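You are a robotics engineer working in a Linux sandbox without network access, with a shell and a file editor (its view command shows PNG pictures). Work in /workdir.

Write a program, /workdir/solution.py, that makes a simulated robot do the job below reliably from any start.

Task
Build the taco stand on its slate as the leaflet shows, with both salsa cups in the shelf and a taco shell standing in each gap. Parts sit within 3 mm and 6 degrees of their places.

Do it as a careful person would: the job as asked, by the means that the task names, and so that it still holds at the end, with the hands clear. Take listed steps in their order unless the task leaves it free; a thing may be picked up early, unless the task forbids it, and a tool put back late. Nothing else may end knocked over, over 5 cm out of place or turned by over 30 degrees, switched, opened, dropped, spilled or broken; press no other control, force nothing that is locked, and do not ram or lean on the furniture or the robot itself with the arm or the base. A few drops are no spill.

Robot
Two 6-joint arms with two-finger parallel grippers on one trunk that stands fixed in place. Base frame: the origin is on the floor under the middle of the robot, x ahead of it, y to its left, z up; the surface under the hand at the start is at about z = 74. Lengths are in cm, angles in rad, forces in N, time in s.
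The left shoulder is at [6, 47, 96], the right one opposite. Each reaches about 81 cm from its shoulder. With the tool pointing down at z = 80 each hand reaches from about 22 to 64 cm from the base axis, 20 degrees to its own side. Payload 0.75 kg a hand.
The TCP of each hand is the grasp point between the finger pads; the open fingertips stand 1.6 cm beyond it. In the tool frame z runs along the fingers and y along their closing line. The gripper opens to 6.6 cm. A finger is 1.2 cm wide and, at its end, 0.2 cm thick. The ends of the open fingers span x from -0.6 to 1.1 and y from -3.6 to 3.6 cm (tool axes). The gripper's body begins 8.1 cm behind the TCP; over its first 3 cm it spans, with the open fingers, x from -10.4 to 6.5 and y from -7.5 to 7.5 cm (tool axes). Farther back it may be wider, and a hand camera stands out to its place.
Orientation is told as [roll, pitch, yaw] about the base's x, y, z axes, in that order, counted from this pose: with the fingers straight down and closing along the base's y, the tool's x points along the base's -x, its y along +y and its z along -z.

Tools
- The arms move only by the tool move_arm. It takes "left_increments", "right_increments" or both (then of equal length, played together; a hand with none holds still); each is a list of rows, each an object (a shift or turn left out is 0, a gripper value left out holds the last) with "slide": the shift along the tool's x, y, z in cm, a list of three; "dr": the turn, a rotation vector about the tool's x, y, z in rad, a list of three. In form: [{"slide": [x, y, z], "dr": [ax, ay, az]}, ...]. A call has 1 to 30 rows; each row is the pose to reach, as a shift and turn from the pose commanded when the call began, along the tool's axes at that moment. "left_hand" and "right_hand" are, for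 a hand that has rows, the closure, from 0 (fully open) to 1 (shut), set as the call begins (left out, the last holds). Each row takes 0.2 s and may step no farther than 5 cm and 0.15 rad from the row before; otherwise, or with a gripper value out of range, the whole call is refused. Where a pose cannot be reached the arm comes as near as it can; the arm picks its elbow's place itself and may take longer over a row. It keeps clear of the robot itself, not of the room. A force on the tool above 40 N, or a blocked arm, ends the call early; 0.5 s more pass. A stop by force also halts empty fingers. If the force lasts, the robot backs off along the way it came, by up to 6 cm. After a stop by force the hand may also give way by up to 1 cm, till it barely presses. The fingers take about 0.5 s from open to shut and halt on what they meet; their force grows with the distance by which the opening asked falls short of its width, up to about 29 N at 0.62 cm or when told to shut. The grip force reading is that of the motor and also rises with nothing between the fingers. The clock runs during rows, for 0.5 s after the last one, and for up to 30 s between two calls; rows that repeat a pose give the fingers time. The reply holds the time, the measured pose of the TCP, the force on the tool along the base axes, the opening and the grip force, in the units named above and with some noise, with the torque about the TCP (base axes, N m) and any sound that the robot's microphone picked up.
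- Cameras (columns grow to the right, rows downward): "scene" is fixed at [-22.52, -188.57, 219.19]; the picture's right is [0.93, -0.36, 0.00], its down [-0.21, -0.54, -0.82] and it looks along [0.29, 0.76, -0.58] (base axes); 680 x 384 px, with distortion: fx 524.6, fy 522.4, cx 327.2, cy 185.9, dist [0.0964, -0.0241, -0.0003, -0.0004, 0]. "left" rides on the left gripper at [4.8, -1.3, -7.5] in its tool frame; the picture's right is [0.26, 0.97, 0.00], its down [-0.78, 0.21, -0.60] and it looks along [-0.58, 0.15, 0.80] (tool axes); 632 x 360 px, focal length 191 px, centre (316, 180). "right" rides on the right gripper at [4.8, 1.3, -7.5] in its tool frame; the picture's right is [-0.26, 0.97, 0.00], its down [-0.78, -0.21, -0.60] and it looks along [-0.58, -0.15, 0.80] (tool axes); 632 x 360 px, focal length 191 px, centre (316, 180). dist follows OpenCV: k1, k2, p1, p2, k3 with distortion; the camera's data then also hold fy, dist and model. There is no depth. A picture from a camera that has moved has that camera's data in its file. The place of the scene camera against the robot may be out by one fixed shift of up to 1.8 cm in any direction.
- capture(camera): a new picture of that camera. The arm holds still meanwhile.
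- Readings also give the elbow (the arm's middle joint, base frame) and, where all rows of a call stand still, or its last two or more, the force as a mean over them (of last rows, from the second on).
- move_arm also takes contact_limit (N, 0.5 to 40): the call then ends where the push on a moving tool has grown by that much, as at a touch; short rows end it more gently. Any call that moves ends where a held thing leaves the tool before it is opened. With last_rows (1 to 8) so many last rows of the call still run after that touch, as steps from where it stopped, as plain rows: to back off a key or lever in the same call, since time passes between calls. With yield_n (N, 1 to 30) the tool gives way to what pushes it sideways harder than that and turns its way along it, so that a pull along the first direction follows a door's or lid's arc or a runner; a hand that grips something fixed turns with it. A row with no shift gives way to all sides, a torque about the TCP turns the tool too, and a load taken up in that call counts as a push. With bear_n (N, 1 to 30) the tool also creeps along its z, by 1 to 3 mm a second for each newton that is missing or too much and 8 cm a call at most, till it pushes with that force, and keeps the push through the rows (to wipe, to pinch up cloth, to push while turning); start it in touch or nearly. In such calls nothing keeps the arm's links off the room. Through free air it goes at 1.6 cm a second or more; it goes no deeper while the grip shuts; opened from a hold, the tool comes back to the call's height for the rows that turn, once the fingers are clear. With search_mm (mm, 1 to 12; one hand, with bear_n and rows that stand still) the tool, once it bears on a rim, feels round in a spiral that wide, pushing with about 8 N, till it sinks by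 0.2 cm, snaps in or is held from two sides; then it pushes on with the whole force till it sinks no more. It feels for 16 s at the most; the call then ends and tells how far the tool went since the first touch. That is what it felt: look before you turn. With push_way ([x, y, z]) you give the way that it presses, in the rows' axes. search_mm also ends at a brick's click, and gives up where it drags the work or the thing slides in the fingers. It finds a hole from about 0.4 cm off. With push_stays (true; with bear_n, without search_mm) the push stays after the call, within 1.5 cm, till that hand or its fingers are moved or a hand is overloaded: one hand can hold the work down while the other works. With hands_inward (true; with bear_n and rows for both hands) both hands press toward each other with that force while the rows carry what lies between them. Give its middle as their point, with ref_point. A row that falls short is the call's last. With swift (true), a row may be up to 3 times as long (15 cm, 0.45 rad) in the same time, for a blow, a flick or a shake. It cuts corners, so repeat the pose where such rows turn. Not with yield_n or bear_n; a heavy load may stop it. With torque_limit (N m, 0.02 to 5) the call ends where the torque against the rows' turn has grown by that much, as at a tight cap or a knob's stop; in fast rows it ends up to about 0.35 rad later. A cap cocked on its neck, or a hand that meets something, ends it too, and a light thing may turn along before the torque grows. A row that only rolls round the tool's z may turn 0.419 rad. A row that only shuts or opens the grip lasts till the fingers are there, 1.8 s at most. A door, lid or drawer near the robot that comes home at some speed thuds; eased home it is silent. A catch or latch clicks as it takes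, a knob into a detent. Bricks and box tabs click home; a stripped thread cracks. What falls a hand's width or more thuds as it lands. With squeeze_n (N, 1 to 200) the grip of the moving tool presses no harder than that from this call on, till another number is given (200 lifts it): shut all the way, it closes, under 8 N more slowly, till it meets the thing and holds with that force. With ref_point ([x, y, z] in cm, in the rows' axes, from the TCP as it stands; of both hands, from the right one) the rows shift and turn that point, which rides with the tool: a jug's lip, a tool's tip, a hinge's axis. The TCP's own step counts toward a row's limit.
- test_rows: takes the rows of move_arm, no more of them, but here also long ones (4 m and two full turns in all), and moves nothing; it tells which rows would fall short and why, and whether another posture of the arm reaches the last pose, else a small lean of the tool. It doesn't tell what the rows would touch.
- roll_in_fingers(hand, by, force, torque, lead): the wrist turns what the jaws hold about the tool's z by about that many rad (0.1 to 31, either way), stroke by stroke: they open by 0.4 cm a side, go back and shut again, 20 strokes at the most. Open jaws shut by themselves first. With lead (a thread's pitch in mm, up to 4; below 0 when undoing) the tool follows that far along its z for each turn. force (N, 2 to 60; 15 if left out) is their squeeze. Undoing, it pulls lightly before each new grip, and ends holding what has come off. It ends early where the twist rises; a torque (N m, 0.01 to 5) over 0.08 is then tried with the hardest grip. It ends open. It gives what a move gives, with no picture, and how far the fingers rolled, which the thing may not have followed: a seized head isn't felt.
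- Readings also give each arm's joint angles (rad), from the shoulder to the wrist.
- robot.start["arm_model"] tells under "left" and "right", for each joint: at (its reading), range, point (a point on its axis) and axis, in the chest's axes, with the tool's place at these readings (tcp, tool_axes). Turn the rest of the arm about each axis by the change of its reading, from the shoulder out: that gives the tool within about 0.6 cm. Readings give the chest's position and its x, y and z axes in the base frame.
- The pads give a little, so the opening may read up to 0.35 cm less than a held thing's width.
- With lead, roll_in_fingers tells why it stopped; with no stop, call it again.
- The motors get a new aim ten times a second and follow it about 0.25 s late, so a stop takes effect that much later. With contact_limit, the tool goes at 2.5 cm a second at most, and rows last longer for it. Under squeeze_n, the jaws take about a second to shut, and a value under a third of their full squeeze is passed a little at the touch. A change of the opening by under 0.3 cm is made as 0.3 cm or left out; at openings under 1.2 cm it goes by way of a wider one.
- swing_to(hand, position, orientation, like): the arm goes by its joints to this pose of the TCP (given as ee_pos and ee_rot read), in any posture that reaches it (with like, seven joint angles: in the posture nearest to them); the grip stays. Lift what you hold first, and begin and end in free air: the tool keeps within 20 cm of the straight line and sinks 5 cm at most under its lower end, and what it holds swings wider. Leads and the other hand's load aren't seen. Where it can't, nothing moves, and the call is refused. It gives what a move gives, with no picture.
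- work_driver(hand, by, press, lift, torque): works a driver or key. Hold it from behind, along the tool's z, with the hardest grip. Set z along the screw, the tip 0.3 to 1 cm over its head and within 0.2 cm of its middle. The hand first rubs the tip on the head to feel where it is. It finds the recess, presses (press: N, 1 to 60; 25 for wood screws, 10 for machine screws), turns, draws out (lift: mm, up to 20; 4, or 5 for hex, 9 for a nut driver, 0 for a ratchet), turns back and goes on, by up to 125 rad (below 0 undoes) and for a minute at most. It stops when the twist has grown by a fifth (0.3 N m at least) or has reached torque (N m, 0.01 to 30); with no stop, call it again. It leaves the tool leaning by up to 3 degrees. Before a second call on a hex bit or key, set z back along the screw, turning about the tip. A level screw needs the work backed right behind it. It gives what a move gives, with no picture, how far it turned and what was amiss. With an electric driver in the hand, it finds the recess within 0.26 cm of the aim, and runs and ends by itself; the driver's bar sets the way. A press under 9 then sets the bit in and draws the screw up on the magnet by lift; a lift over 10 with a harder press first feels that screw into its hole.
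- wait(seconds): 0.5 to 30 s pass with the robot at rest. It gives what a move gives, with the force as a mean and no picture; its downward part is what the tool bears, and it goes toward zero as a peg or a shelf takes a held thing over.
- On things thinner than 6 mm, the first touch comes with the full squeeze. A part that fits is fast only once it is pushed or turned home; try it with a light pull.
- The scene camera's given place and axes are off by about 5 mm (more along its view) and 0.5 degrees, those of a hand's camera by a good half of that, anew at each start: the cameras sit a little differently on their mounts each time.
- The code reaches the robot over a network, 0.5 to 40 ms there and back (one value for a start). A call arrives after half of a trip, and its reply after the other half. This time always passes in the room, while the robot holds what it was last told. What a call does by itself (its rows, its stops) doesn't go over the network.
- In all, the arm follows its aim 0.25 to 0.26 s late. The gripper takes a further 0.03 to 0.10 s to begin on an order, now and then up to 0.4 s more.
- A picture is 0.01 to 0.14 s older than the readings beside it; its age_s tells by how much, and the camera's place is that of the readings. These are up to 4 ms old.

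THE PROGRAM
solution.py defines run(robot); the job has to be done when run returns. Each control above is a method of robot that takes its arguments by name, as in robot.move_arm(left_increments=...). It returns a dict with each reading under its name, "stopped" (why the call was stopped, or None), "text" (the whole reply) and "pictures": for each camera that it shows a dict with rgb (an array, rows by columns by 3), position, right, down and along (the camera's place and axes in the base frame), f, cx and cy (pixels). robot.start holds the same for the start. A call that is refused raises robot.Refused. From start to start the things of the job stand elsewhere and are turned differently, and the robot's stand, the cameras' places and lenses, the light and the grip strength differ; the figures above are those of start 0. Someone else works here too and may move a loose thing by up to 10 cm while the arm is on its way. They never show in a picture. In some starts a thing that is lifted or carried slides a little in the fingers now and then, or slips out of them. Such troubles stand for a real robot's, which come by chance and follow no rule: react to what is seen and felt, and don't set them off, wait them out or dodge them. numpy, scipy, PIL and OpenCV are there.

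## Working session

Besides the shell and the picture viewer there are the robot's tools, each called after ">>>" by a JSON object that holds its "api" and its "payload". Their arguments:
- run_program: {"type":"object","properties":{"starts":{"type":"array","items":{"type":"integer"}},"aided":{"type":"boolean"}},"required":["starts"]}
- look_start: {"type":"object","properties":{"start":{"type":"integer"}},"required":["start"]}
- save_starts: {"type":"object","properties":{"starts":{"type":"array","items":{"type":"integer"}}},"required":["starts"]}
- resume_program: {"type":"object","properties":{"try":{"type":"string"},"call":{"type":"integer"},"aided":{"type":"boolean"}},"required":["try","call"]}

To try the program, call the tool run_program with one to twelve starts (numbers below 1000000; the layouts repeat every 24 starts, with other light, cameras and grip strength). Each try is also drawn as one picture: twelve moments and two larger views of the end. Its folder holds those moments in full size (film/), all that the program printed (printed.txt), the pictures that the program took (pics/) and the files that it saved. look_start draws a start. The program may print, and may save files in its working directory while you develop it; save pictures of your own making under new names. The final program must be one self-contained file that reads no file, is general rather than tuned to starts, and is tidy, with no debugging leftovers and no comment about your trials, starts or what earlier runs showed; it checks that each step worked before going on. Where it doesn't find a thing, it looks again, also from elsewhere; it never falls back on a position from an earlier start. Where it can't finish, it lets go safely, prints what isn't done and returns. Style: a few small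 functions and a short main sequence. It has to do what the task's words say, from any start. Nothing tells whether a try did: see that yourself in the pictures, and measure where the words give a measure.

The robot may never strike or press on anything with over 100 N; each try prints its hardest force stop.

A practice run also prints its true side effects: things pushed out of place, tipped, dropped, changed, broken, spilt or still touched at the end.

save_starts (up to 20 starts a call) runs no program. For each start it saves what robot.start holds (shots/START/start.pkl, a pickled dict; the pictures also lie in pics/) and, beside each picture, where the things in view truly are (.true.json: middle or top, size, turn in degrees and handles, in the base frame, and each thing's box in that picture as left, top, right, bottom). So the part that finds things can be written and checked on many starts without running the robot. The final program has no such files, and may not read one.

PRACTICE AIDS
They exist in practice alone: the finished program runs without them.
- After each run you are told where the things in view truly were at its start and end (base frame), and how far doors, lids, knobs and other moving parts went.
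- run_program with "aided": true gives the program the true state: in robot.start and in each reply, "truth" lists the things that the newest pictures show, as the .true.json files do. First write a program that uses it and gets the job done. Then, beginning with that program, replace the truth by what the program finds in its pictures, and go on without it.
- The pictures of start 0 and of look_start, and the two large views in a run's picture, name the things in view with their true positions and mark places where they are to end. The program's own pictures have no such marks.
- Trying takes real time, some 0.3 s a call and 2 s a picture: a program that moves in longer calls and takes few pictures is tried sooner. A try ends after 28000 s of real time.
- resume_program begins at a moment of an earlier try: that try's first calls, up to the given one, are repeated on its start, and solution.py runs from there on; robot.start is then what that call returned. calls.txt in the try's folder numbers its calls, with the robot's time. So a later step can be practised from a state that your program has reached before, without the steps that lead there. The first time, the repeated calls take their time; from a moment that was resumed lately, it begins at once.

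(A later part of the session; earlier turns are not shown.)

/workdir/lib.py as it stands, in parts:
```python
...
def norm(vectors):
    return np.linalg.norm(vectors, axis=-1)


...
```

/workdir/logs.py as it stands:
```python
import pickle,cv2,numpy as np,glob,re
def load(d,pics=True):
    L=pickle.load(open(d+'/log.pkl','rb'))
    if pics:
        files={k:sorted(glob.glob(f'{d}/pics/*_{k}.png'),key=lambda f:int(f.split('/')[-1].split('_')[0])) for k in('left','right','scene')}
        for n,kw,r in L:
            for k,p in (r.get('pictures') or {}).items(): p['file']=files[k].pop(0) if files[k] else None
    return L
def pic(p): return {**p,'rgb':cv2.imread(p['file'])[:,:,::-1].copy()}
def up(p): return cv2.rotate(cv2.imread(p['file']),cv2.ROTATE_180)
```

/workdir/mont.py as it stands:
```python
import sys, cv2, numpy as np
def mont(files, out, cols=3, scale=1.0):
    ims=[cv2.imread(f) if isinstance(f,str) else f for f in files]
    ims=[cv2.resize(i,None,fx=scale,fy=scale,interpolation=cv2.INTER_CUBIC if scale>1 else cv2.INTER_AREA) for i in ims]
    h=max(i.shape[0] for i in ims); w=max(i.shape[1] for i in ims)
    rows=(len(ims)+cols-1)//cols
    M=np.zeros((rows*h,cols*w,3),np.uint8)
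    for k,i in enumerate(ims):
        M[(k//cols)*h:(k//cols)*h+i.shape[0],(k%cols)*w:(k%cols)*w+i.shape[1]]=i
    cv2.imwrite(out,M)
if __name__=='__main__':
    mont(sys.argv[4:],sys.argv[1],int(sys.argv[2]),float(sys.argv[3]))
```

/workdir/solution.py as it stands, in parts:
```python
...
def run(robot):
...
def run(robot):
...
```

```bash
cd /workdir && export OMP_NUM_THREADS=1 && (python cupfit.py 'dict(r0=1.65,r1=2.1,t=.25,rb=1.385,zb=.25,rim=.24,wall=-.05,inner=-.02,dark=-1.3,top=.1,ro=2.14,ri=1.92,zt=5.09)' 'dict(N=0)' 2>&1 | head -2 & python cupfit.py 'dict(r0=1.65,r1=2.1,t=.25,rb=1.385,zb=.25,rim=.24,wall=-.05,inner=-.02,dark=-1.3,top=.1,ro=2.14,ri=1.92,zt=5.09,N=4)' 'dict()' | tail -1; wait)
```

```text
50 old [0.542 0.021 0.489 0.008] [0.553 0.163 0.535 0.132]
new [ 0.585  0.002  0.656 -0.004] [ 0.572  0.019  0.657 -0.073]
new [ 0.582  0.002  0.656 -0.006] [ 0.573  0.018  0.654 -0.078]
```

```bash
cd /workdir && export OMP_NUM_THREADS=1 && grep -v 'look\|centre\|press' runs/014_start75/notes.txt | awk -F'[][ ]' '$2>=620' | cut -c1-190; grep -n -i 'broken\|crack\|snap' runs/014_start75/*.txt | head
```

```text
[623 1041s] SET shell [0. 0.14 0.1 ] [-0.69 -0.45 -0.01] TRUE [-0.03 0.17 0.02] err [0.01 0.01 0.08] tilt 0
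[626 1050s] DONE shell
[626 1050s] PLAN shell [28.27 -35.09 77.08] right 0.1 tilt 16 w 0.2 right 1.0 tilt 16 w 0.2
[634 1067s] shut shell right off [-0.09 -0. -0.04] [0.03 -0.37 0.13] width 0.14 F [2.1 0.3 2.3]
[641 1084s] off [0.2 -0.15 4.22] [0.76 0.21 -0.12] TRUE [0.25 -0.22 4.11] err [-0.05 0.03 0.11] tilt 1
[644 1087s] off [0.11 -0.33 0.91] [-0.28 0.11 -0.33] TRUE [0.14 -0.3 0.81] err [-0.02 -0.02 0.09] tilt 1
[647 1088s] off [0.08 -0.21 0.81] [-0.07 0.21 -0.09] TRUE [0.06 -0.18 0.81] err [0.04 -0.02 -0. ] tilt 1
[650 1090s] off [-0. -0.3 0.65] [-0.16 0.14 -0.08] TRUE [-0.06 -0.26 0.61] err [0.07 -0.03 0.04] tilt 1
[654 1092s] off [0.02 -0.17 0.27] [-0.01 -0.48 -0.21] TRUE [-0.04 -0.16 0.21] err [0.03 -0.01 0.05] tilt 0
[659 1097s] off [0.02 -0.15 0.17] [0.08 -0.63 -0.3 ] TRUE [-0.04 -0.16 0.11] err [0.02 0.01 0.05] tilt 0
[667 1106s] SET shell [0.04 -0.09 0.09] [-0.1 -0.69 -0.1 ] TRUE [-0.04 -0.16 0.01] err [0.05 0.08 0.07] tilt 0
[669 1111s] DONE shell
[682 1137s] STOCK missing [] open 1 (0.8, 'cup')
[682 1137s] REVIEW true/est r0.06/0.05 r0.05/0.07 d0.09/0.02 d0.10/0.03 d0.03/0.04 d0.14/0.06 d0.11/0.11 s0.16/0.08 c0.08/0.19 c0.14/0.14 s0.16/0.09 s0.10/0.19 s0.19/9.00 s0.16/0.23
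[682 1137s] TROUBLE a part has not stayed in its place
[708 1180s] STOCK missing [] open 1 (0.7, 'shell')
[708 1180s] PLAN shell [51.07 -5.83 81.29] right 4.9 tilt 42 w 0.2 right 3.9 tilt 42 w 0.2
[715 1194s] TROUBLE the shell is not where it was
[744 1241s] STOCK missing [] open 1 (0.7, 'shell')
[744 1241s] PLAN shell [51.07 -5.86 81.27] right 6.2 tilt 42 w 0.2 right 4.3 tilt 42 w 0.2
[754 1263s] shut shell right off [0.08 -0.03 -0.11] [0.23 0.11 0.02] width 0.13 F [0.1 2.4 3.3]
[760 1273s] off [0.57 0.25 4.38] [-0.55 -2.27 -0.08] TRUE [0.5 0.28 4.32] err [-0.05 -0. 0.06] tilt 2
[763 1276s] off [-0.09 0.13 1. ] [0.08 0.55 -0.29] TRUE [-0.05 0.09 0.92] err [-0.01 0.04 0.08] tilt 1
[768 1280s] off [0.18 0.2 0.21] [0.01 -0.02 -0.13] TRUE [0.18 0.24 0.12] err [-0. -0.04 0.09] tilt 0
[774 1285s] off [-0.02 0.13 0.19] [-1.64 -0.04 0.21] TRUE [-0.03 0.18 0.12] err [0.01 0.04 0.07] tilt 2
[782 1295s] SET shell [-0.15 0.07 0.11] [-1.15 -0.07 0.18] TRUE [-0.15 0.1 0.02] err [0. 0.03 0.09] tilt 1
[785 1304s] PLAN shell [51.11 -5.67 81.35] right 3.6 tilt 42 w 0.2 right 4.8 tilt 42 w 0.2
[793 1322s] shut shell right off [-0.07 0.11 -0.02] [-0.29 -0.35 -0.32] width 0.13 F [1.8 2.8 0.1]
[799 1331s] off [0.25 0.04 4.31] [0.84 -0.76 0.09] TRUE [0.4 -0.2 4.42] err [-0.19 0.19 -0.11] tilt 1
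[802 1334s] off [-0.02 0.18 0.85] [0.27 0.29 -0.47] TRUE [0.14 0.06 0.92] err [-0.15 0.11 -0.07] tilt 1
[805 1336s] off [-0.06 0.06 0.9 ] [0.03 0.34 -0.25] TRUE [0.13 -0.04 1.02] err [-0.17 0.1 -0.12] tilt 1
[810 1339s] off [-0.1 0.13 0.4 ] [0.03 1.46 -0.09] TRUE [0.14 0.06 0.42] err [-0.17 0.07 -0.01] tilt 1
[816 1345s] off [0.01 0.14 0.14] [-0.18 1.08 0. ] TRUE [0.24 0.04 0.22] err [-0.17 0.11 -0.08] tilt 1
[824 1354s] SET shell [0.17 0.14 0.06] [-1.73 -1.64 -0.31] TRUE [0.36 0.12 0.02] err [-0.28 0.12 0.04] tilt 1
[826 1360s] PLAN shell [50.91 -5.81 81.29] right 2.2 tilt 42 w 0.2 right 3.9 tilt 42 w 0.2
[835 1381s] shut shell right off [0.01 0.02 0.03] [-0.04 0.09 0.01] width 0.13 F [-0.6 0.5 0.5]
[840 1388s] off [0.23 0.05 3.08] [-1.82 0.21 -0.1 ] TRUE [0.24 0.03 3.12] err [0. 0.12 -0.04] tilt 0
[843 1391s] off [0.05 0.19 0.93] [0.18 0.01 -0.05] TRUE [0.05 0.07 0.92] err [0.01 0.11 0.01] tilt 1
[848 1394s] off [-0.13 0.11 0.41] [-0.23 0.59 -0.39] TRUE [-0.07 -0.01 0.42] err [-0.03 0.13 -0.01] tilt 1
[854 1400s] off [-0.04 0.15 0.16] [-1. 0.92 -0.93] TRUE [0.05 0.07 0.12] err [-0.03 0.14 0.04] tilt 1
[862 1409s] SET shell [-0.06 0.02 -0.04] [-2.8 0.51 -1.37] TRUE [-0.05 0.09 0.02] err [0.02 0.08 -0.06] tilt 1
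[865 1418s] DONE shell
[878 1444s] STOCK missing [] open 0 (0.8, 'cup')
[878 1444s] REVIEW true/est r0.05/0.06 r0.10/0.08 d0.17/0.03 d0.10/0.03 d0.17/0.05 d0.12/0.07 d0.11/0.12 s0.19/0.08 c0.08/0.16 c0.14/0.13 s0.11/0.08 s0.10/0.18 s0.10/0.17 s0.16/0.19
```

```bash
cd /workdir && export OMP_NUM_THREADS=1 && cat > fo.py <<'EOF'
import pickle,sys,numpy as np
from lib import *
np.set_printoptions(precision=1,suppress=True,linewidth=220,sign=' ')
L=pickle.load(open(f'runs/{sys.argv[1]}/log.pkl','rb')); a,b=int(sys.argv[2]),int(sys.argv[3]); lim=float(sys.argv[4])
for k in range(a,min(b,len(L))):
    n,kw,r=L[k]
    if n=='capture' or not k: continue
    side='left' if 'left_increments' in kw else 'right'; F=np.array(r[side+'_wrist_force'])
    if norm(F)>lim or 'heard' in r['text']: print(k,side,len(kw[side+'_increments']),np.array(r[side+'_ee_pos']),'F',F,'w',r[side+'_gripper_width'],r[side+'_gripper_force'],[l for l in r['text'].split('\n') if 'heard' in l])
EOF
python fo.py 014_start75 470 880 4.5; python - <<'EOF'
import logs
from mont import mont
L=logs.load('runs/014_start75')
ks=[k for k in (715,751,773,774,781,782,791,815,816) if L[k][0]=='capture']; print(ks)
import cv2
mont([logs.up(list(L[k][2]['pictures'].values())[0])[0:300,110:520] for k in ks],'tmp/ov.png',3,1.1)
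EOF
```

```text
484 right 2 [ 47.8   3.1  85. ] F [-3.5 -4.5  0.1] w 0.14 24.8 []
488 right 5 [ 47.7   3.1  84.7] F [ 3.9  5.2 -0.1] w 0.14 25.4 []
490 right 4 [ 47.6   3.1  84.7] F [-2.3 -4.3 -1. ] w 0.14 25.2 []
493 right 4 [ 47.6   3.1  84.5] F [ 2.7  5.5  2.9] w 0.14 25.1 []
498 right 11 [ 46.8   2.5  88.3] F [ 3.3  5.2  0.4] w 1.24 0.0 []
501 right 30 [ 33.  -37.3 101.7] F [ 4.4  1.4  1.1] w 1.24 0.1 []
508 right 9 [ 54.8 -50.3  84.2] F [-4.9  0.1 -0.5] w 1.55 0.1 []
514 right 30 [ 45.2 -21.1 102.6] F [-4.2 -3.5 -2.2] w 0.14 24.6 []
528 right 4 [49.1 -1.8 84.4] F [-3.2 -4.5 -1.4] w 0.14 25.1 []
539 right 30 [ 33.2 -37.3 101.7] F [ 4.2  2.4  1.2] w 1.24 0.2 []
557 right 11 [50.2 -6.3 85.6] F [-3.2 -3.9 -1.3] w 0.14 24.8 []
563 right 4 [50.1 -6.3 85.3] F [ 4.   3.7 -0.7] w 0.14 24.7 []
566 right 3 [49.9 -6.3 84.6] F [-4.2 -5.9  1.4] w 0.14 24.7 []
588 right 30 [49.4 -7.5 92.2] F [-2.9 -3.5 -0.9] w 6.57 0.0 []
596 right 11 [50.1 -6.3 84.5] F [ 2.8  3.6  0.6] w 1.6 0.0 []
608 right 3 [50.  -6.3 85.2] F [-4.1 -4.3  0.9] w 0.14 24.7 []
621 right 11 [49.6 -6.7 88.6] F [ 3.8  3.4  0.9] w 1.24 0.0 []
624 right 30 [ 33.2 -37.4 101.7] F [ 4.1  2.2 -0.6] w 1.24 0.1 []
637 right 30 [ 49.5 -16.4  97. ] F [-4.4 -3.1 -1.6] w 0.14 25.0 []
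638 right 10 [ 51.5 -10.8  88.7] F [-3.4 -2.6 -2. ] w 0.14 24.9 []
675 left 12 [ 44.    6.9  94.9] F [ 2.2 -4.   0.6] w 6.61 0.1 []
745 right 30 [43.6 -5.8 90.3] F [-1.8 -4.3  1.6] w 6.57 0.0 []
792 right 11 [46.8 -3.3 83.6] F [ 2.   4.2 -0.8] w 1.58 0.1 []
807 right 2 [46.4 -3.1 83.9] F [ 3.1  4.8 -2.5] w 0.13 24.5 []
844 right 3 [45.8 -3.2 83.5] F [-2.2 -4.   1.3] w 0.13 24.9 []
866 left 1 [ 48.    4.3  93.5] F [-3.9  2.8 -1.8] w 6.61 0.0 []
869 left 19 [42.  -0.7 95.1] F [ 3.1 -4.7  1.6] w 6.61 0.2 []
[715, 773, 774, 781, 782, 791, 815, 816]
```

View /workdir/tmp/ov.png

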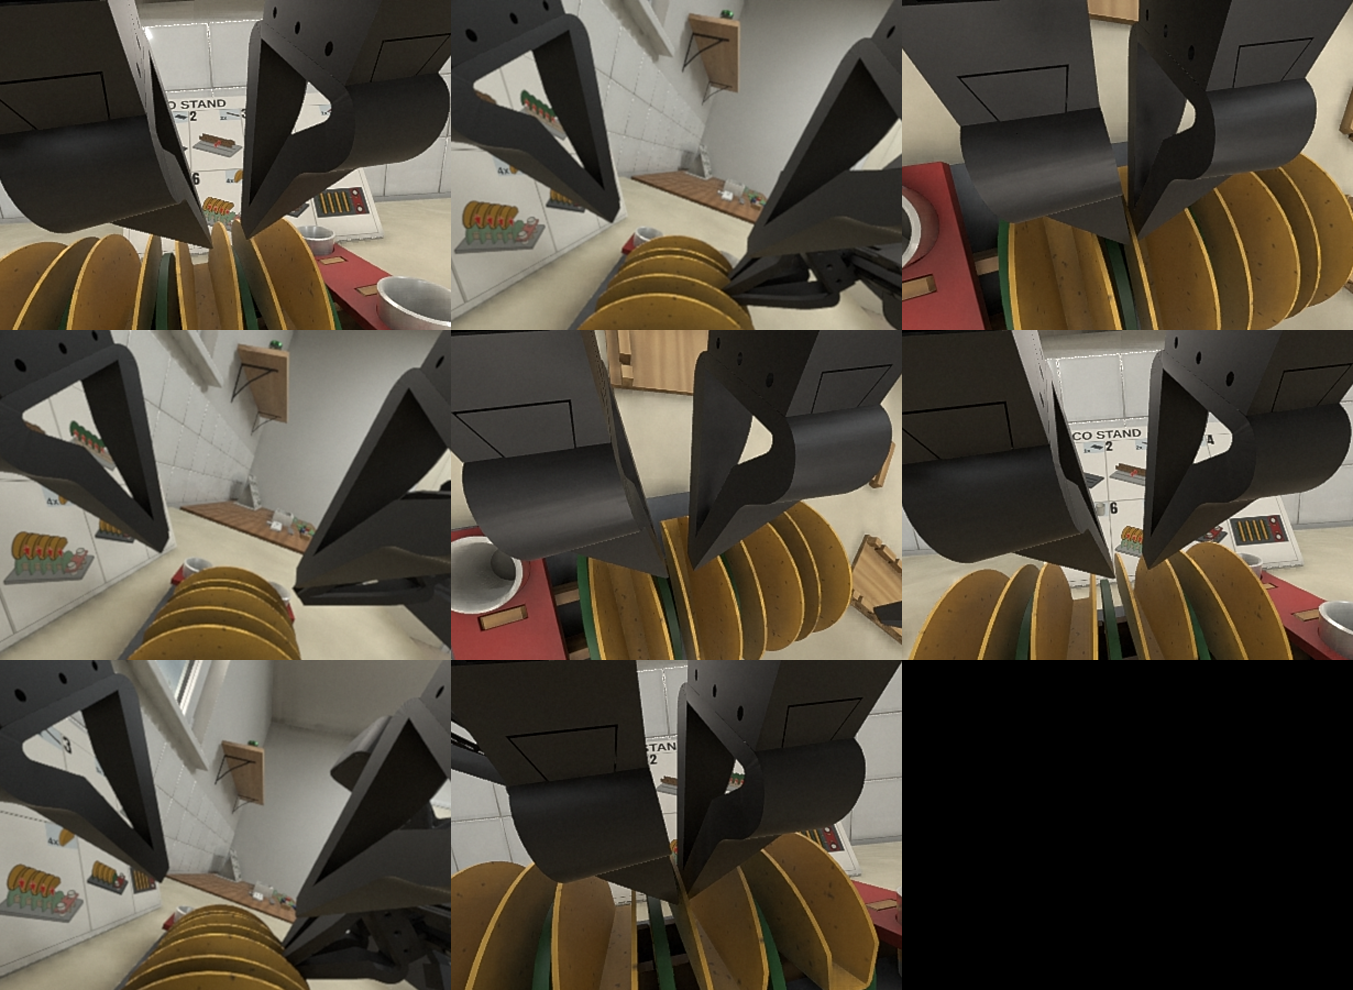

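```bash
cd /workdir && printf 'def run(robot):\n    pass\n' > solution.py
```

```text
(no output)
```

>>> {"api": "resume_program", "payload": {"try": "runs/014_start75", "call": 753, "aided": true}}

```text
start 75: the program ran to its end; ended at 1261 s after 0 calls; force stops 0; side effects: none; picture: runs/015_start75/film.png
truly, at the start (base frame, cm): slate base middle [50.8, -6.4, 74.8], turned -79.0 degrees; slotted rail middle [25.2, -2.3, 76.7], turned -85.0 degrees; slotted rail middle [29.4, -2.0, 76.7], turned -85.0 degrees; green divider middle [60.1, 35.5, 78.0], turned -34.0 degrees; green divider middle [58.0, 32.4, 78.0], turned -34.0 degrees; green divider middle [55.8, 29.2, 78.0], turned -34.0 degrees; green divider middle [53.7, 26.1, 78.0], turned -34.0 degrees; green divider middle [51.5, 23.0, 78.0], turned -34.0 degrees; red cup shelf middle [35.7, 26.5, 75.6], turned -26.0 degrees; salsa cup middle [45.6, -36.7, 76.5], turned -31.0 degrees; salsa cup middle [60.1, -29.9, 76.5], turned -89.0 degrees; taco shell middle [35.7, -40.6, 77.1], turned -172.0 degrees; taco shell middle [28.1, -34.8, 77.1], turned 16.0 degrees; taco shell middle [62.8, -39.8, 77.1], turned 57.0 degrees; taco shell middle [53.7, -52.6, 77.1], turned -86.0 degrees; rail rack middle [27.3, -2.1, 74.8], turned 5.0 degrees
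truly, at the end (base frame, cm): slate base middle [50.8, -6.4, 74.8], turned -79.0 degrees; slotted rail middle [48.6, -6.8, 76.9], turned -79.0 degrees; slotted rail middle [52.9, -6.0, 76.9], turned -79.0 degrees; green divider middle [48.4, 6.2, 79.0], turned 11.0 degrees; green divider middle [49.3, 1.7, 79.0], turned 11.0 degrees; green divider middle [50.1, -2.8, 79.0], turned -169.0 degrees; green divider middle [50.9, -7.4, 79.0], turned -169.0 degrees; green divider middle [51.8, -11.9, 79.0], turned -169.0 degrees; red cup shelf middle [52.7, -17.0, 78.6], turned 101.0 degrees; salsa cup middle [47.5, -18.0, 78.1], turned 54.0 degrees; salsa cup middle [58.0, -16.0, 78.1], turned -44.0 degrees; taco shell middle [48.9, 3.9, 81.3], turned 99.0 degrees; taco shell middle [51.5, -9.7, 81.3], turned -80.0 degrees; taco shell middle [50.6, -5.3, 81.3], turned 101.0 degrees; taco shell middle [49.7, -0.6, 81.3], turned 101.0 degrees; rail rack middle [27.5, -2.1, 74.8], turned 5.0 degrees
```

```bash
sed -n '1,3p;750,756p' /workdir/runs/014_start75/calls.txt | cut -c1-150
```

```text
1 0.8 s move_arm
2 1.5 s move_arm
3 4.8 s move_arm
750 1256.9 s move_arm
751 1258.3 s move_arm
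752 1258.3 s capture
753 1261.3 s move_arm
754 1263.2 s move_arm
755 1265.9 s move_arm
756 1266.0 s capture
```

```bash
cd /workdir && cat > rpl.py <<'EOF'
import pickle,sys
L=pickle.load(open(f'runs/{sys.argv[1]}/log.pkl','rb')); a,b=int(sys.argv[2]),int(sys.argv[3])
calls=[(n,kw) for n,kw,r in L[a+1:b+1] if n!='capture']
open('solution.py','w').write('CALLS=%r\ndef run(robot):\n    for n,kw in CALLS: getattr(robot,n)(**kw)\n'%calls)
EOF
python rpl.py 014_start75 753 791
```

```text
(no output)
```

>>> {"api": "resume_program", "payload": {"try": "runs/014_start75", "call": 753, "aided": true}}

```text
start 75: the program ran to its end; ended at 1314 s after 25 calls; force stops 0; side effects: taco shell2 broken; picture: runs/016_start75/film.png
truly, at the start (base frame, cm): slate base middle [50.8, -6.4, 74.8], turned -79.0 degrees; slotted rail middle [25.2, -2.3, 76.7], turned -85.0 degrees; slotted rail middle [29.4, -2.0, 76.7], turned -85.0 degrees; green divider middle [60.1, 35.5, 78.0], turned -34.0 degrees; green divider middle [58.0, 32.4, 78.0], turned -34.0 degrees; green divider middle [55.8, 29.2, 78.0], turned -34.0 degrees; green divider middle [53.7, 26.1, 78.0], turned -34.0 degrees; green divider middle [51.5, 23.0, 78.0], turned -34.0 degrees; red cup shelf middle [35.7, 26.5, 75.6], turned -26.0 degrees; salsa cup middle [45.6, -36.7, 76.5], turned -31.0 degrees; salsa cup middle [60.1, -29.9, 76.5], turned -89.0 degrees; taco shell middle [35.7, -40.6, 77.1], turned -172.0 degrees; taco shell middle [28.1, -34.8, 77.1], turned 16.0 degrees; taco shell middle [62.8, -39.8, 77.1], turned 57.0 degrees; taco shell middle [53.7, -52.6, 77.1], turned -86.0 degrees; rail rack middle [27.3, -2.1, 74.8], turned 5.0 degrees
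truly, at the end (base frame, cm): slate base middle [50.8, -6.4, 74.8], turned -79.0 degrees; slotted rail middle [48.7, -6.9, 76.9], turned -79.0 degrees; slotted rail middle [52.9, -6.0, 76.9], turned -79.0 degrees; green divider middle [48.4, 6.2, 79.0], turned 11.0 degrees; green divider middle [49.3, 1.6, 79.0], turned 11.0 degrees; green divider middle [50.1, -2.9, 79.0], turned -169.0 degrees; green divider middle [51.0, -7.4, 79.0], turned -168.0 degrees; green divider middle [51.8, -11.9, 79.0], turned -169.0 degrees; red cup shelf middle [52.7, -17.1, 78.6], turned 101.0 degrees; salsa cup middle [47.5, -18.0, 78.1], turned 54.0 degrees; salsa cup middle [58.0, -16.0, 78.1], turned -44.0 degrees; taco shell middle [48.9, 3.9, 81.3], turned 100.0 degrees; taco shell middle [51.5, -9.7, 81.3], turned -79.0 degrees; taco shell middle [50.5, -5.1, 81.3], turned 101.0 degrees; taco shell middle [49.7, -0.6, 81.3], turned 101.0 degrees; rail rack middle [27.5, -2.1, 74.8], turned 5.0 degrees
```

```bash
cd /workdir; python fo.py 014_start75 753 866 0 | cut -c1-100 | awk '{printf "%s\n",$0}' | sed -n '1,200p' | grep -v left | head -70
```

```text
753 right 11 [46.3 -6.  83.2] F [-0.2  0.5 -0.8] w 1.58 0.0 []
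754 right 6 [46.1 -5.5 83.5] F [ 0.1  2.4  3.3] w 0.13 24.8 []
755 right 11 [46.3 -5.5 86.6] F [ 1.6  2.  -0.4] w 0.13 24.8 []
757 right 7 [45.9 -6.3 87.6] F [ 1.2  0.9 -1.3] w 0.13 25.2 []
761 right 13 [46.2 -5.9 84. ] F [ 0.6  0.   0.4] w 0.13 24.5 []
764 right 3 [46.2 -5.8 83.6] F [-2.2 -2.9  2.1] w 0.13 25.1 []
765 right 2 [46.1 -5.9 83.3] F [-0.2  1.1  1.7] w 0.13 25.2 []
766 right 1 [46.  -6.  83.2] F [-0.6 -1.4 -1.7] w 0.13 25.2 []
769 right 5 [46.1 -6.  83.1] F [-1.4 -1.1  3.1] w 0.13 25.3 []
770 right 4 [46.1 -6.  83.1] F [ 1.   0.1 -0.7] w 0.13 25.8 []
771 right 4 [46.1 -6.  83.1] F [ 0.3 -1.1  0.7] w 0.13 25.4 []
772 right 4 [46.2 -6.  83.2] F [ 1.1  1.1 -0.5] w 0.13 25.3 []
775 right 4 [46.2 -6.  83. ] F [ 1.   2.5  0.1] w 0.13 24.6 []
776 right 4 [46.2 -6.  83. ] F [ 0.3  2.2  0.1] w 0.13 25.6 []
777 right 4 [46.1 -6.  83.1] F [ 0.2 -0.2 -0.6] w 0.13 24.6 []
778 right 4 [46.2 -6.  83.2] F [ 1.   3.  -1.2] w 0.13 25.3 []
779 right 1 [46.2 -6.  83.1] F [ 0.  1. -1.] w 1.22 0.1 []
780 right 11 [45.  -7.  86.4] F [ 0.  -1.9 -0.1] w 1.22 0.0 []
783 right 30 [ 33.2 -37.2 101.7] F [ 3.4  2.6  0.4] w 1.22 0.0 []
784 right 2 [ 33.2 -37.3 101.6] F [-0.3 -0.1 -0.6] w 1.22 0.0 []
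785 right 1 [ 33.2 -37.3 101.6] F [-0.7 -0.6 -1.7] w 6.61 0.1 []
787 right 19 [43.6 -2.9 90.8] F [ 2.   1.2 -0.2] w 6.61 0.1 []
789 right 1 [43.5 -3.  90.8] F [ 1.2  2.  -0.3] w 1.58 0.1 []
790 right 11 [45.2 -3.3 87.1] F [ 0.1 -2.2 -0.9] w 1.58 0.0 []
792 right 11 [46.8 -3.3 83.6] F [ 2.   4.2 -0.8] w 1.58 0.1 []
793 right 6 [46.8 -3.3 83.6] F [ 1.8  2.8  0.1] w 0.13 24.9 []
794 right 11 [46.9 -3.4 86.6] F [ 2.1  2.8 -1.6] w 0.13 24.8 []
796 right 4 [46.2 -3.  88. ] F [ 0.1  0.9 -0.9] w 0.13 25.7 []
800 right 13 [46.5 -3.1 84.5] F [-0.4 -1.7  0. ] w 0.13 25.1 []
803 right 4 [46.5 -3.  84.6] F [ 2.5  3.5 -1. ] w 0.13 24.7 []
806 right 3 [46.5 -3.  84.2] F [-0.2  0.9  1.6] w 0.13 25.0 []
807 right 2 [46.4 -3.1 83.9] F [ 3.1  4.8 -2.5] w 0.13 24.5 []
808 right 1 [46.5 -3.1 84. ] F [-1.9 -3.9 -0.9] w 0.13 24.9 []
811 right 5 [46.3 -3.1 83.6] F [-0.7 -0.4 -0.3] w 0.13 25.2 []
812 right 4 [46.3 -3.1 83.7] F [ 0.1 -0.4 -0.7] w 0.13 25.0 []
813 right 4 [46.4 -3.1 83.8] F [ 0.9  2.3 -1. ] w 0.13 24.8 []
814 right 4 [46.4 -3.2 83.8] F [ 1.   2.5 -0.9] w 0.13 24.8 []
817 right 4 [46.4 -3.1 83.8] F [ 1.1  4.  -0.6] w 0.13 24.8 []
818 right 4 [46.4 -3.1 83.8] F [ 1.8  1.4 -1. ] w 0.13 25.2 []
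819 right 4 [46.4 -3.3 83.7] F [ 0.  -1.  -1.3] w 0.13 25.0 []
820 right 4 [46.2 -3.2 83.7] F [ 0.6  0.1 -1.1] w 0.13 25.0 []
821 right 1 [46.3 -3.2 83.7] F [ 0.1 -0.6  0.6] w 1.22 0.0 []
822 right 11 [44.9 -3.2 87.2] F [ 0.1  2.  -0.7] w 1.22 0.1 []
825 right 20 [ 33.1 -37.4 101.7] F [-1.2 -1.2 -1.8] w 1.22 0.1 []
826 right 1 [ 33.1 -37.3 101.8] F [-0.6 -1.  -1. ] w 6.59 0.1 []
828 right 30 [43.1 -3.3 90.5] F [-0.6 -2.3  1.3] w 6.59 0.1 []
829 right 1 [43.1 -3.3 90.4] F [ 0.4  0.3  0. ] w 6.59 0.0 []
831 right 1 [43.1 -3.3 90.5] F [ 1.   2.3  0.7] w 1.64 0.0 []
832 right 11 [44.1 -3.4 86.7] F [ 0.2 -0.3 -0.5] w 1.64 0.0 []
834 right 11 [45.5 -3.5 83. ] F [ 1.   1.5 -1.4] w 1.64 0.1 []
835 right 6 [45.5 -3.4 83.1] F [-0.6  0.5  0.5] w 0.13 24.9 []
836 right 11 [45.5 -3.4 86.1] F [ 0.6 -0.8 -1.2] w 0.13 24.9 []
841 right 11 [45.8 -3.3 83.9] F [-0.2 -1.9 -0.7] w 0.13 24.6 []
844 right 3 [45.8 -3.2 83.5] F [-2.2 -4.   1.3] w 0.13 24.9 []
845 right 1 [45.9 -3.2 83.4] F [ 0.4 -0.9  1.7] w 0.13 24.8 []
846 right 1 [45.9 -3.2 83.4] F [ 0.5 -0.6 -0.8] w 0.13 25.7 []
849 right 5 [45.8 -3.3 83.2] F [-0.5 -1.2 -0.7] w 0.13 24.7 []
850 right 4 [45.8 -3.3 83.2] F [-0.7 -0.4 -0.3] w 0.13 25.4 []
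851 right 4 [45.8 -3.2 83.2] F [ 1.4  2.7 -0.8] w 0.13 25.2 []
852 right 4 [45.8 -3.3 83.1] F [ 0.8 -0.9  0.3] w 0.13 25.1 []
855 right 4 [45.8 -3.2 83.1] F [ 1.7  4.  -0.7] w 0.13 25.2 []
856 right 4 [45.7 -3.3 83.1] F [ 0.6  0.7 -0.3] w 0.13 25.1 []
857 right 4 [45.8 -3.2 83.1] F [ 0.9  2.4 -1.2] w 0.13 25.4 []
858 right 4 [45.7 -3.2 83.1] F [ 1.3  1.8 -1.1] w 0.13 25.4 []
859 right 1 [45.7 -3.2 83. ] F [-0.3  0.1 -1. ] w 1.22 0.0 []
860 right 11 [44.3 -3.1 86.5] F [ 1.2  2.2 -0.2] w 1.22 0.0 []
863 right 30 [ 33.1 -37.2 101.7] F [ 3.6  2.   1.7] w 1.22 0.1 []
864 right 2 [ 33.1 -37.2 101.7] F [ 1.8  0.2  0.7] w 1.22 0.0 []
865 right 1 [ 33.1 -37.2 101.7] F [ 1.6  0.9  0.7] w 6.61 0.1 []
```

```bash
cd /workdir && python rpl.py 014_start75 753 755; python - <<'EOF'
import logs
from mont import mont
L=logs.load('runs/014_start75')
ks=[k for k in range(744,760) if L[k][0]=='capture']; print(ks)
mont([logs.up(list(L[k][2]['pictures'].values())[0])[60:360,150:480] for k in ks[:4]],'tmp/ov.png',4,1.1)
EOF
awk -F'[][ ]' '$2>=744 && $2<=757' runs/014_start75/notes.txt | cut -c1-250
```

```text
[747, 752, 756, 759]
[744 1241s] STOCK missing [] open 1 (0.7, 'shell')
[744 1241s] PLAN shell [51.07 -5.86 81.27] right 6.2 tilt 42 w 0.2 right 4.3 tilt 42 w 0.2
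[747 1251s] look | r sla0.54/71 rai0.49/24 rai0.53/33 she0.62/138 she0.44/229 she0.45/211 she0.70/144 div0.41/64 div0.38/88 div0.30/21 div0.45/18 she0.44/203 cup0.58/85
[752 1258s] look | r sla0.38/26 rai0.56/30 rai0.60/30 she0.52/197 she0.43/196 she0.45/186 she0.45/212 she0.65/195 div0.37/81 div0.53/55 div0.29/21 cup0.56/66 cup0.56/85
[754 1263s] shut shell right off [0.08 -0.03 -0.11] [0.23 0.11 0.02] width 0.13 F [0.1 2.4 3.3]
[756 1266s] look | r she0.60/225
```

>>> {"api": "resume_program", "payload": {"try": "runs/014_start75", "call": 753, "aided": true}}

```text
start 75: the program ran to its end; ended at 1266 s after 2 calls; force stops 0; side effects: taco shell2 broken; taco shell2 is still touched; picture: runs/017_start75/film.png
truly, at the start (base frame, cm): slate base middle [50.8, -6.4, 74.8], turned -79.0 degrees; slotted rail middle [25.2, -2.3, 76.7], turned -85.0 degrees; slotted rail middle [29.4, -2.0, 76.7], turned -85.0 degrees; green divider middle [60.1, 35.5, 78.0], turned -34.0 degrees; green divider middle [58.0, 32.4, 78.0], turned -34.0 degrees; green divider middle [55.8, 29.2, 78.0], turned -34.0 degrees; green divider middle [53.7, 26.1, 78.0], turned -34.0 degrees; green divider middle [51.5, 23.0, 78.0], turned -34.0 degrees; red cup shelf middle [35.7, 26.5, 75.6], turned -26.0 degrees; salsa cup middle [45.6, -36.7, 76.5], turned -31.0 degrees; salsa cup middle [60.1, -29.9, 76.5], turned -89.0 degrees; taco shell middle [35.7, -40.6, 77.1], turned -172.0 degrees; taco shell middle [28.1, -34.8, 77.1], turned 16.0 degrees; taco shell middle [62.8, -39.8, 77.1], turned 57.0 degrees; taco shell middle [53.7, -52.6, 77.1], turned -86.0 degrees; rail rack middle [27.3, -2.1, 74.8], turned 5.0 degrees
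truly, at the end (base frame, cm): slate base middle [50.8, -6.4, 74.8], turned -79.0 degrees; slotted rail middle [48.7, -6.9, 76.9], turned -79.0 degrees; slotted rail middle [52.9, -6.0, 76.9], turned -79.0 degrees; green divider middle [48.4, 6.2, 79.0], turned 11.0 degrees; green divider middle [49.3, 1.6, 79.0], turned 11.0 degrees; green divider middle [50.1, -2.9, 79.0], turned -169.0 degrees; green divider middle [51.0, -7.4, 79.0], turned -168.0 degrees; green divider middle [51.8, -11.9, 79.0], turned -169.0 degrees; red cup shelf middle [52.7, -17.1, 78.6], turned 101.0 degrees; salsa cup middle [47.5, -18.0, 78.1], turned 54.0 degrees; salsa cup middle [58.0, -16.0, 78.1], turned -44.0 degrees; taco shell middle [48.9, 3.9, 81.3], turned 100.0 degrees; taco shell middle [51.5, -9.8, 81.3], turned -79.0 degrees; taco shell middle [50.6, -5.1, 84.5], turned 101.0 degrees; taco shell middle [49.7, -0.6, 81.3], turned 101.0 degrees; rail rack middle [27.5, -2.1, 74.8], turned 5.0 degrees
```

View /workdir/tmp/ov.png

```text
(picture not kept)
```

```bash
cd /workdir && echo == 85 && grep -v 'look' runs/014_start85/notes.txt | awk -F'[][ ]' '$2>=28 && $2<=135' | cut -c1-150 | grep -v seek | head -60
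```

```text
== 85
[28 46s] STOCK missing [] open 14 (0.9, 'shell')
[28 46s] PLAN rail [28.44 1.03 76.72] right 1.2 tilt 29 w 0.8 right 1.9 tilt 29 w 0.8
[36 69s] shut rail right off [0.01 -0.06 -0.08] [-0.1 -0.26 -0.29] width 0.73 F [-0.2 -0.2 -0.2]
[42 80s] off [-0.34 -0.03 4.38] [0.32 -0.79 0.91] TRUE [-0.55 0.03 4.3 ] err [0.18 -0.07 0.08] tilt 1
[45 83s] off [-0.15 -0.17 1.24] [-0.29 -0.06 0.01] TRUE [-0.32 -0.13 1.2 ] err [0.17 -0.03 0.04] tilt 1
[48 84s] off [-0.11 -0.02 1.36] [0.05 0.08 -0.04] TRUE [-0.24 -0.02 1.3 ] err [0.13 0. 0.06] tilt 0
[49 86s] press [0. 0. 0.71] w 0.00 [-0.04 -0.09 0.75] [-0.18 0.25 0.08] F [-1.3 -0.5 2.1]
[50 87s] press [0.02 0.05 0.1 ] w 0.00 [-0.06 0.03 0.36] [-0.18 0.14 0.08] F [-7.5 -5. 5.5]
[51 88s] press [0.05 0.03 -0.25] w 0.00 [-0.13 0.07 0.37] [-0.27 0.77 -0.02] F [-2.8 -4.1 14.3]
[52 91s] press [0.12 -0. -0.08] w 0.20 [-0.1 0.04 0.37] [-0.03 0.53 -0.05] F [3.6 1.5 4.5]
[53 95s] press [0.17 -0.03 -0.08] w 0.35 [-0.1 0.02 0.38] [-0.03 0.54 -0.17] F [-2.7 -1.4 4.3]
[54 99s] press [0.22 -0.04 -0.07] w 0.50 [0.02 0.06 0.32] [0.02 0.53 -0.2 ] F [-2. -1.7 6.1]
[57 100s] off [-0.12 0.08 0.44] [-0.21 1.63 -0.03] TRUE [-0.25 0.08 0.4 ] err [0.19 0. 0.04] tilt 2
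[60 102s] off [-0.08 -0.06 1.23] [-0.27 0.17 -0.01] TRUE [-0.24 -0.02 1.2 ] err [0.17 -0.03 0.02] tilt 1
[61 104s] press [0. 0. 0.58] w 0.00 [0.09 -0.02 0.46] [0. 0.06 0.25] F [-1.4 -3.2 2. ]
[62 105s] press [-0.04 0.01 -0.19] w 0.00 [0.02 0.05 0.32] [-0.15 -0.04 0.22] F [-9.2 -10.2 9.2]
[63 108s] press [-0.05 -0.01 -0.13] w 0.20 [-0.07 0.07 0.34] [-0.23 0.26 -0.02] F [-5.7 -6.3 9.8]
[64 111s] press [-0.02 -0.05 -0.11] w 0.35 [-0.18 0.02 0.35] [0.08 0.35 0.1 ] F [-4.5 -4. 7. ]
[65 116s] press [0.07 -0.06 -0.1 ] w 0.50 [-0.11 0.01 0.34] [0.24 0.4 0.01] F [-0.5 0.7 2.9]
[68 117s] off [-0.23 0.02 0.48] [0.39 1.76 -0.04] TRUE [-0.35 0.07 0.4 ] err [0.18 -0.06 0.07] tilt 2
[71 119s] off [-0.11 -0.01 1.29] [-0.17 0.17 0.04] TRUE [-0.24 -0.02 1.2 ] err [0.13 0.02 0.09] tilt 1
[72 120s] press [0. 0. 0.64] w 0.00 [0.12 -0.01 0.48] [-0.11 -0.13 0.03] F [-6.4 -4.2 3.2]
[73 121s] press [-0.06 0. -0.17] w 0.00 [0.05 0.08 0.31] [0.06 0.03 0.18] F [-15.7 -15.6 10.2]
[74 124s] press [-0.09 -0.04 -0.14] w 0.20 [-0.03 0.11 0.34] [0.06 -0.02 0.13] F [-13.2 -10.9 7.2]
[75 128s] press [-0.07 -0.09 -0.11] w 0.35 [-0.29 0.07 0.39] [0.32 0.65 -0.05] F [2.3 -0.1 7.2]
[76 133s] press [0.08 -0.13 -0.06] w 0.50 [0.08 -0.02 0.37] [0.3 0.25 -0.06] F [0.2 -0.1 -3.3]
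[79 134s] off [-0.1 0.03 0.5 ] [0.44 1.74 -0.06] TRUE [-0.14 -0. 0.4 ] err [0.11 0.01 0.1 ] tilt 2
[82 136s] off [-0.12 0.06 1.31] [0.01 0.15 -0.1 ] TRUE [-0.25 0.08 1.3 ] err [0.14 -0.02 0.01] tilt 1
[83 137s] press [0. 0. 0.66] w 0.00 [0.02 -0.01 0.74] [-0.13 0.1 -0. ] F [0.9 -1.6 2.2]
[84 138s] press [-0.01 0. 0.09] w 0.00 [0.01 0.08 0.3 ] [0.08 -0.03 0.12] F [-5.4 -5.4 5.2]
[85 139s] press [-0.01 -0.04 -0.25] w 0.00 [-0.04 0.12 0.3 ] [0.12 0.37 0.11] F [-3. -6.5 15.1]
[86 142s] press [0. -0.1 -0.15] w 0.20 [-0.13 0.08 0.33] [0.23 0.48 -0.05] F [-4.1 -4.5 8.2]
[87 146s] press [0.07 -0.14 -0.12] w 0.35 [-0.21 0.09 0.32] [0.51 0.63 0.05] F [3.4 1.1 7.9]
[88 151s] press [0.17 -0.18 -0.13] w 0.50 [0.16 -0.03 0.23] [0.4 0.35 -0.03] F [5.7 3.3 -2.6]
[91 152s] off [0.04 0.02 0.32] [0.25 1.24 -0.03] TRUE [-0.04 0.01 0.3 ] err [0.12 -0. 0.01] tilt 1
[91 152s] TROUBLE the rail does not go in
[94 157s] TROUBLE the right arm has no free way
[111 195s] STOCK missing [] open 14 (0.8, 'shell')
[111 195s] PLAN rail [30.83 -37.69 98.95] right 0.0 tilt 25 w 0.8 right 2.5 tilt 25 w 0.8
[115 206s] off [-0.16 0.15 4.03] [0.05 -4. -0.32] TRUE [-0.38 0.17 4. ] err [0.07 -0.02 0.03] tilt 5
[118 210s] off [-0.21 -0.16 1.16] [-0.3 -0.17 0.09] TRUE [-0.23 -0.11 1.1 ] err [0.02 -0.04 0.06] tilt 1
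[121 211s] off [-0.14 -0. 1.2 ] [0.13 -0.07 -0.21] TRUE [-0.15 0. 1.1 ] err [0. -0.01 0.1 ] tilt 0
[122 212s] press [0. 0. 0.55] w 0.00 [-0.14 -0.1 0.86] [0.04 0.19 0.05] F [-0.3 0.2 4.6]
[123 213s] press [0.07 0.05 0.21] w 0.00 [0.06 -0.03 0.21] [-0.26 -0.08 0.15] F [-4.1 -2.5 2.8]
[124 214s] press [0.04 0.06 -0.25] w 0.00 [0.01 0.07 0.16] [0.12 0.18 0.24] F [-1.9 -3.1 8.5]
[127 215s] off [-0.09 0.02 0.17] [-0.1 0.54 0.27] TRUE [-0.15 0. 0.1 ] err [0.08 0.02 0.07] tilt 1
[131 220s] SET rail [-0.06 -0.04 0.02] [-0.22 0.18 0.14] TRUE [-0.15 0. 0. ] err [0.09 -0.04 0.02] tilt 0
[133 226s] DONE rail
[133 226s] PLAN rail [24.21 0.72 76.7 ] right 0.8 tilt 14 w 0.8 right 1.5 tilt 14 w 0.8
```

```bash
cd /workdir && for r in 71 78; do echo == $r; grep -v 'look\|centre\|press\| off \[.*TRUE' runs/014_start$r/notes.txt | grep -B2 -A9 'STOPPED' | cut -c1-150; done; echo == 71; grep -v 'look\|centre\|press\| off \[.*TRUE\|shows\|shut' runs/014_start71/notes.txt | awk -F'[][ ]' '$2>=560' | cut -c1-140
```

```text
== 71
[471 813s] PLAN cup [25.47 -37.08 76.54] right 0.1 tilt 14 w 4.2 right 0.8 tilt 14 w 4.2
[479 832s] shut cup right off [-0.06 0.07 -0.09] [0.09 0.07 0.05] width 4.06 F [1.8 -1.1 0.4]
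[480 834s] STOPPED stopped in row 7 (right hand): the held thing left the tool; the commanded pose is now the measured one
[480 834s] TROUBLE the right arm was stopped: stopped in row 7 (right hand): the held thing left the tool; the commanded pose is now the measured one
[509 880s] shows slate [(0.43, 207), (0.39, 185), (0.6, 151)]
[509 880s] seek cup 6 1.69 [25.67 -37.35 74.02]
[509 880s] STOCK missing [] open 5 (0.3, 'shell')
[509 880s] PLAN cup [25.6 -37.4 76.5] right 0.1 tilt 14 w 4.2 right 0.8 tilt 14 w 4.2
[516 896s] shut cup right off [-0.1 0.09 -0.15] [0.04 -0.04 -0.07] width 4.09 F [1. 0.3 -0.2]
[547 936s] SET cup [-0.06 -0.01 0.18] [0.84 0.29 0.03] TRUE [-0.1 -0.23 -0. ] err [0.05 0.19 0.18] tilt 0
[549 942s] DONE cup
[549 942s] PLAN shell [30.23 -52.1 77.02] right 0.2 tilt 30 w 0.2 right 1.4 tilt 30 w 0.2
== 78
[62 106s] PLAN rail [32.75 4.59 76.7 ] right 0.2 tilt 29 w 0.8 right 1.2 tilt 29 w 0.8
[70 124s] shut rail right off [0.05 0.08 -0.04] [0.2 -0.03 -0.2 ] width 0.72 F [1.5 2.2 0.7]
[73 129s] STOPPED stopped in row 8 (right hand): the held thing left the tool; the commanded pose is now the measured one
[73 129s] TROUBLE the right arm was stopped: stopped in row 8 (right hand): the held thing left the tool; the commanded pose is now the measured one
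[102 176s] seek rail 12 1.51 [45.21 2.41 76.49]
[102 176s] STOCK missing [] open 13 (0.7, 'shell')
[102 176s] PLAN rail [45.18 2.48 76.01] left 2.7 tilt 90 w 3.4 right 1.2 tilt 29 w 0.8 meet
[109 194s] shut rail left off [0.08 -0.09 -0.1 ] [-0.04 0.02 0.21] width 3.3 F [2.7 -3.3 -0.5]
[123 224s] shut rail right off [0.02 0.06 0.13] [-0.11 0.03 0.22] width 0.72 F [4. 3.2 0.1]
[147 258s] SET rail [0.09 0.03 0.05] [1.58 0.17 0.01] TRUE [0.05 -0.05 0. ] err [0.04 0.03 0.05] tilt 0
[149 264s] DONE rail
[149 264s] PLAN divider [53.53 39.24 77.98] left 0.0 tilt 14 w 0.6 left 0.0 tilt 14 w 0.6
== 71
[583 988s] SET shell [-0.05 0.17 0.08] [1.03 -0.05 -0.75] TRUE [0. 0.07 0.02] err [-0.06 0.04 0.07] tilt 0
[585 996s] DONE shell
[585 996s] PLAN shell [50.62 -47.59 77.02] right 0.0 tilt 16 w 0.2 right 1.0 tilt 16 w 0.2
[588 1004s] TROUBLE the shell is not where it was
[615 1049s] seek shell 2 1.48 [58.62 -44.06 73.96]
[615 1049s] STOCK missing [] open 3 (0.2, 'slate')
[615 1049s] PLAN shell [57.05 -64.04 77.14] right 0.0 tilt 16 w 0.2 right 1.0 tilt 16 w 0.2
[652 1103s] SET shell [-0.09 -0.21 0.11] [-0.68 0.38 -0.42] TRUE [-0.11 -0.18 0.02] err [0.05 0.01 0.09] tilt 0
[654 1110s] PLAN shell [54.2 -8.84 81.36] right 0.9 tilt 16 w 0.2 right 1.0 tilt 16 w 0.2
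[689 1157s] SET shell [-0.19 -0.31 0.11] [-0.66 1.01 -0.06] TRUE [-0.18 -0.3 0.02] err [0.04 0.02 0.09] tilt 0
[691 1165s] PLAN shell [54.28 -8.75 81.36] right 1.0 tilt 16 w 0.2 right 1.0 tilt 16 w 0.2
[730 1216s] SET shell [-0.13 -0.1 0.13] [-1.02 1.32 -0.34] TRUE [-0.25 -0. 0.02] err [0.19 -0.04 0.11] tilt 0
[732 1223s] DONE shell
[732 1223s] PLAN shell [55.73 -38.29 77.06] right 0.0 tilt 7 w 0.2 right 0.9 tilt 7 w 0.2
[738 1236s] TROUBLE the shell is not where it was
[766 1282s] STOCK missing [] open 2 (0.2, 'slate')
[766 1282s] PLAN shell [55.76 -38.29 77.07] right 0.0 tilt 7 w 0.2 right 0.9 tilt 7 w 0.2
[771 1292s] TROUBLE the shell is not where it was
[799 1336s] STOCK missing [] open 2 (0.2, 'shell')
[799 1336s] PLAN shell [55.78 -38.29 77.05] right 0.4 tilt 16 w 0.2 right 1.1 tilt 16 w 0.2
[804 1347s] TROUBLE the shell is not where it was
[832 1391s] STOCK missing [] open 2 (0.2, 'divider')
[832 1391s] PLAN shell [58.66 -44.17 77.04] right 0.5 tilt 7 w 0.2 right 1.7 tilt 7 w 0.2
[902 1464s] TROUBLE the shell does not go in
[918 1497s] STOCK missing [] open 2 (0.3, 'shell')
[918 1497s] PLAN shell [31.28 -36.52 97.22] right 0.0 tilt 9 w 0.2 right 2.7 tilt 9 w 0.2
[967 1546s] SET shell [0.12 0.03 0.15] [0.16 -0.36 -0.32] TRUE [0.27 0.1 0.02] err [-0.16 -0.08 0.13] tilt 0
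[969 1552s] DONE shell
[969 1552s] PLAN shell [55.72 -38.31 77.04] right 0.0 tilt 7 w 0.2 right 0.9 tilt 7 w 0.2
[1007 1606s] SET shell [-0.01 -0.03 0.05] [-0.32 -0.07 -0.06] TRUE [0.08 -0.01 0.02] err [-0.1 -0. 0.03] tilt 0
[1009 1611s] DONE shell
[1022 1638s] STOCK missing [] open 0 (0.2, 'slate')
[1022 1638s] REVIEW true/est r0.10/0.03 r0.11/0.05 d0.07/0.03 d0.04/0.05 d0.03/0.05 d0.02/0.05 d0.09/0.06 s0.13/0.10 c0.19/0.22 c0.25/0.20 s
```

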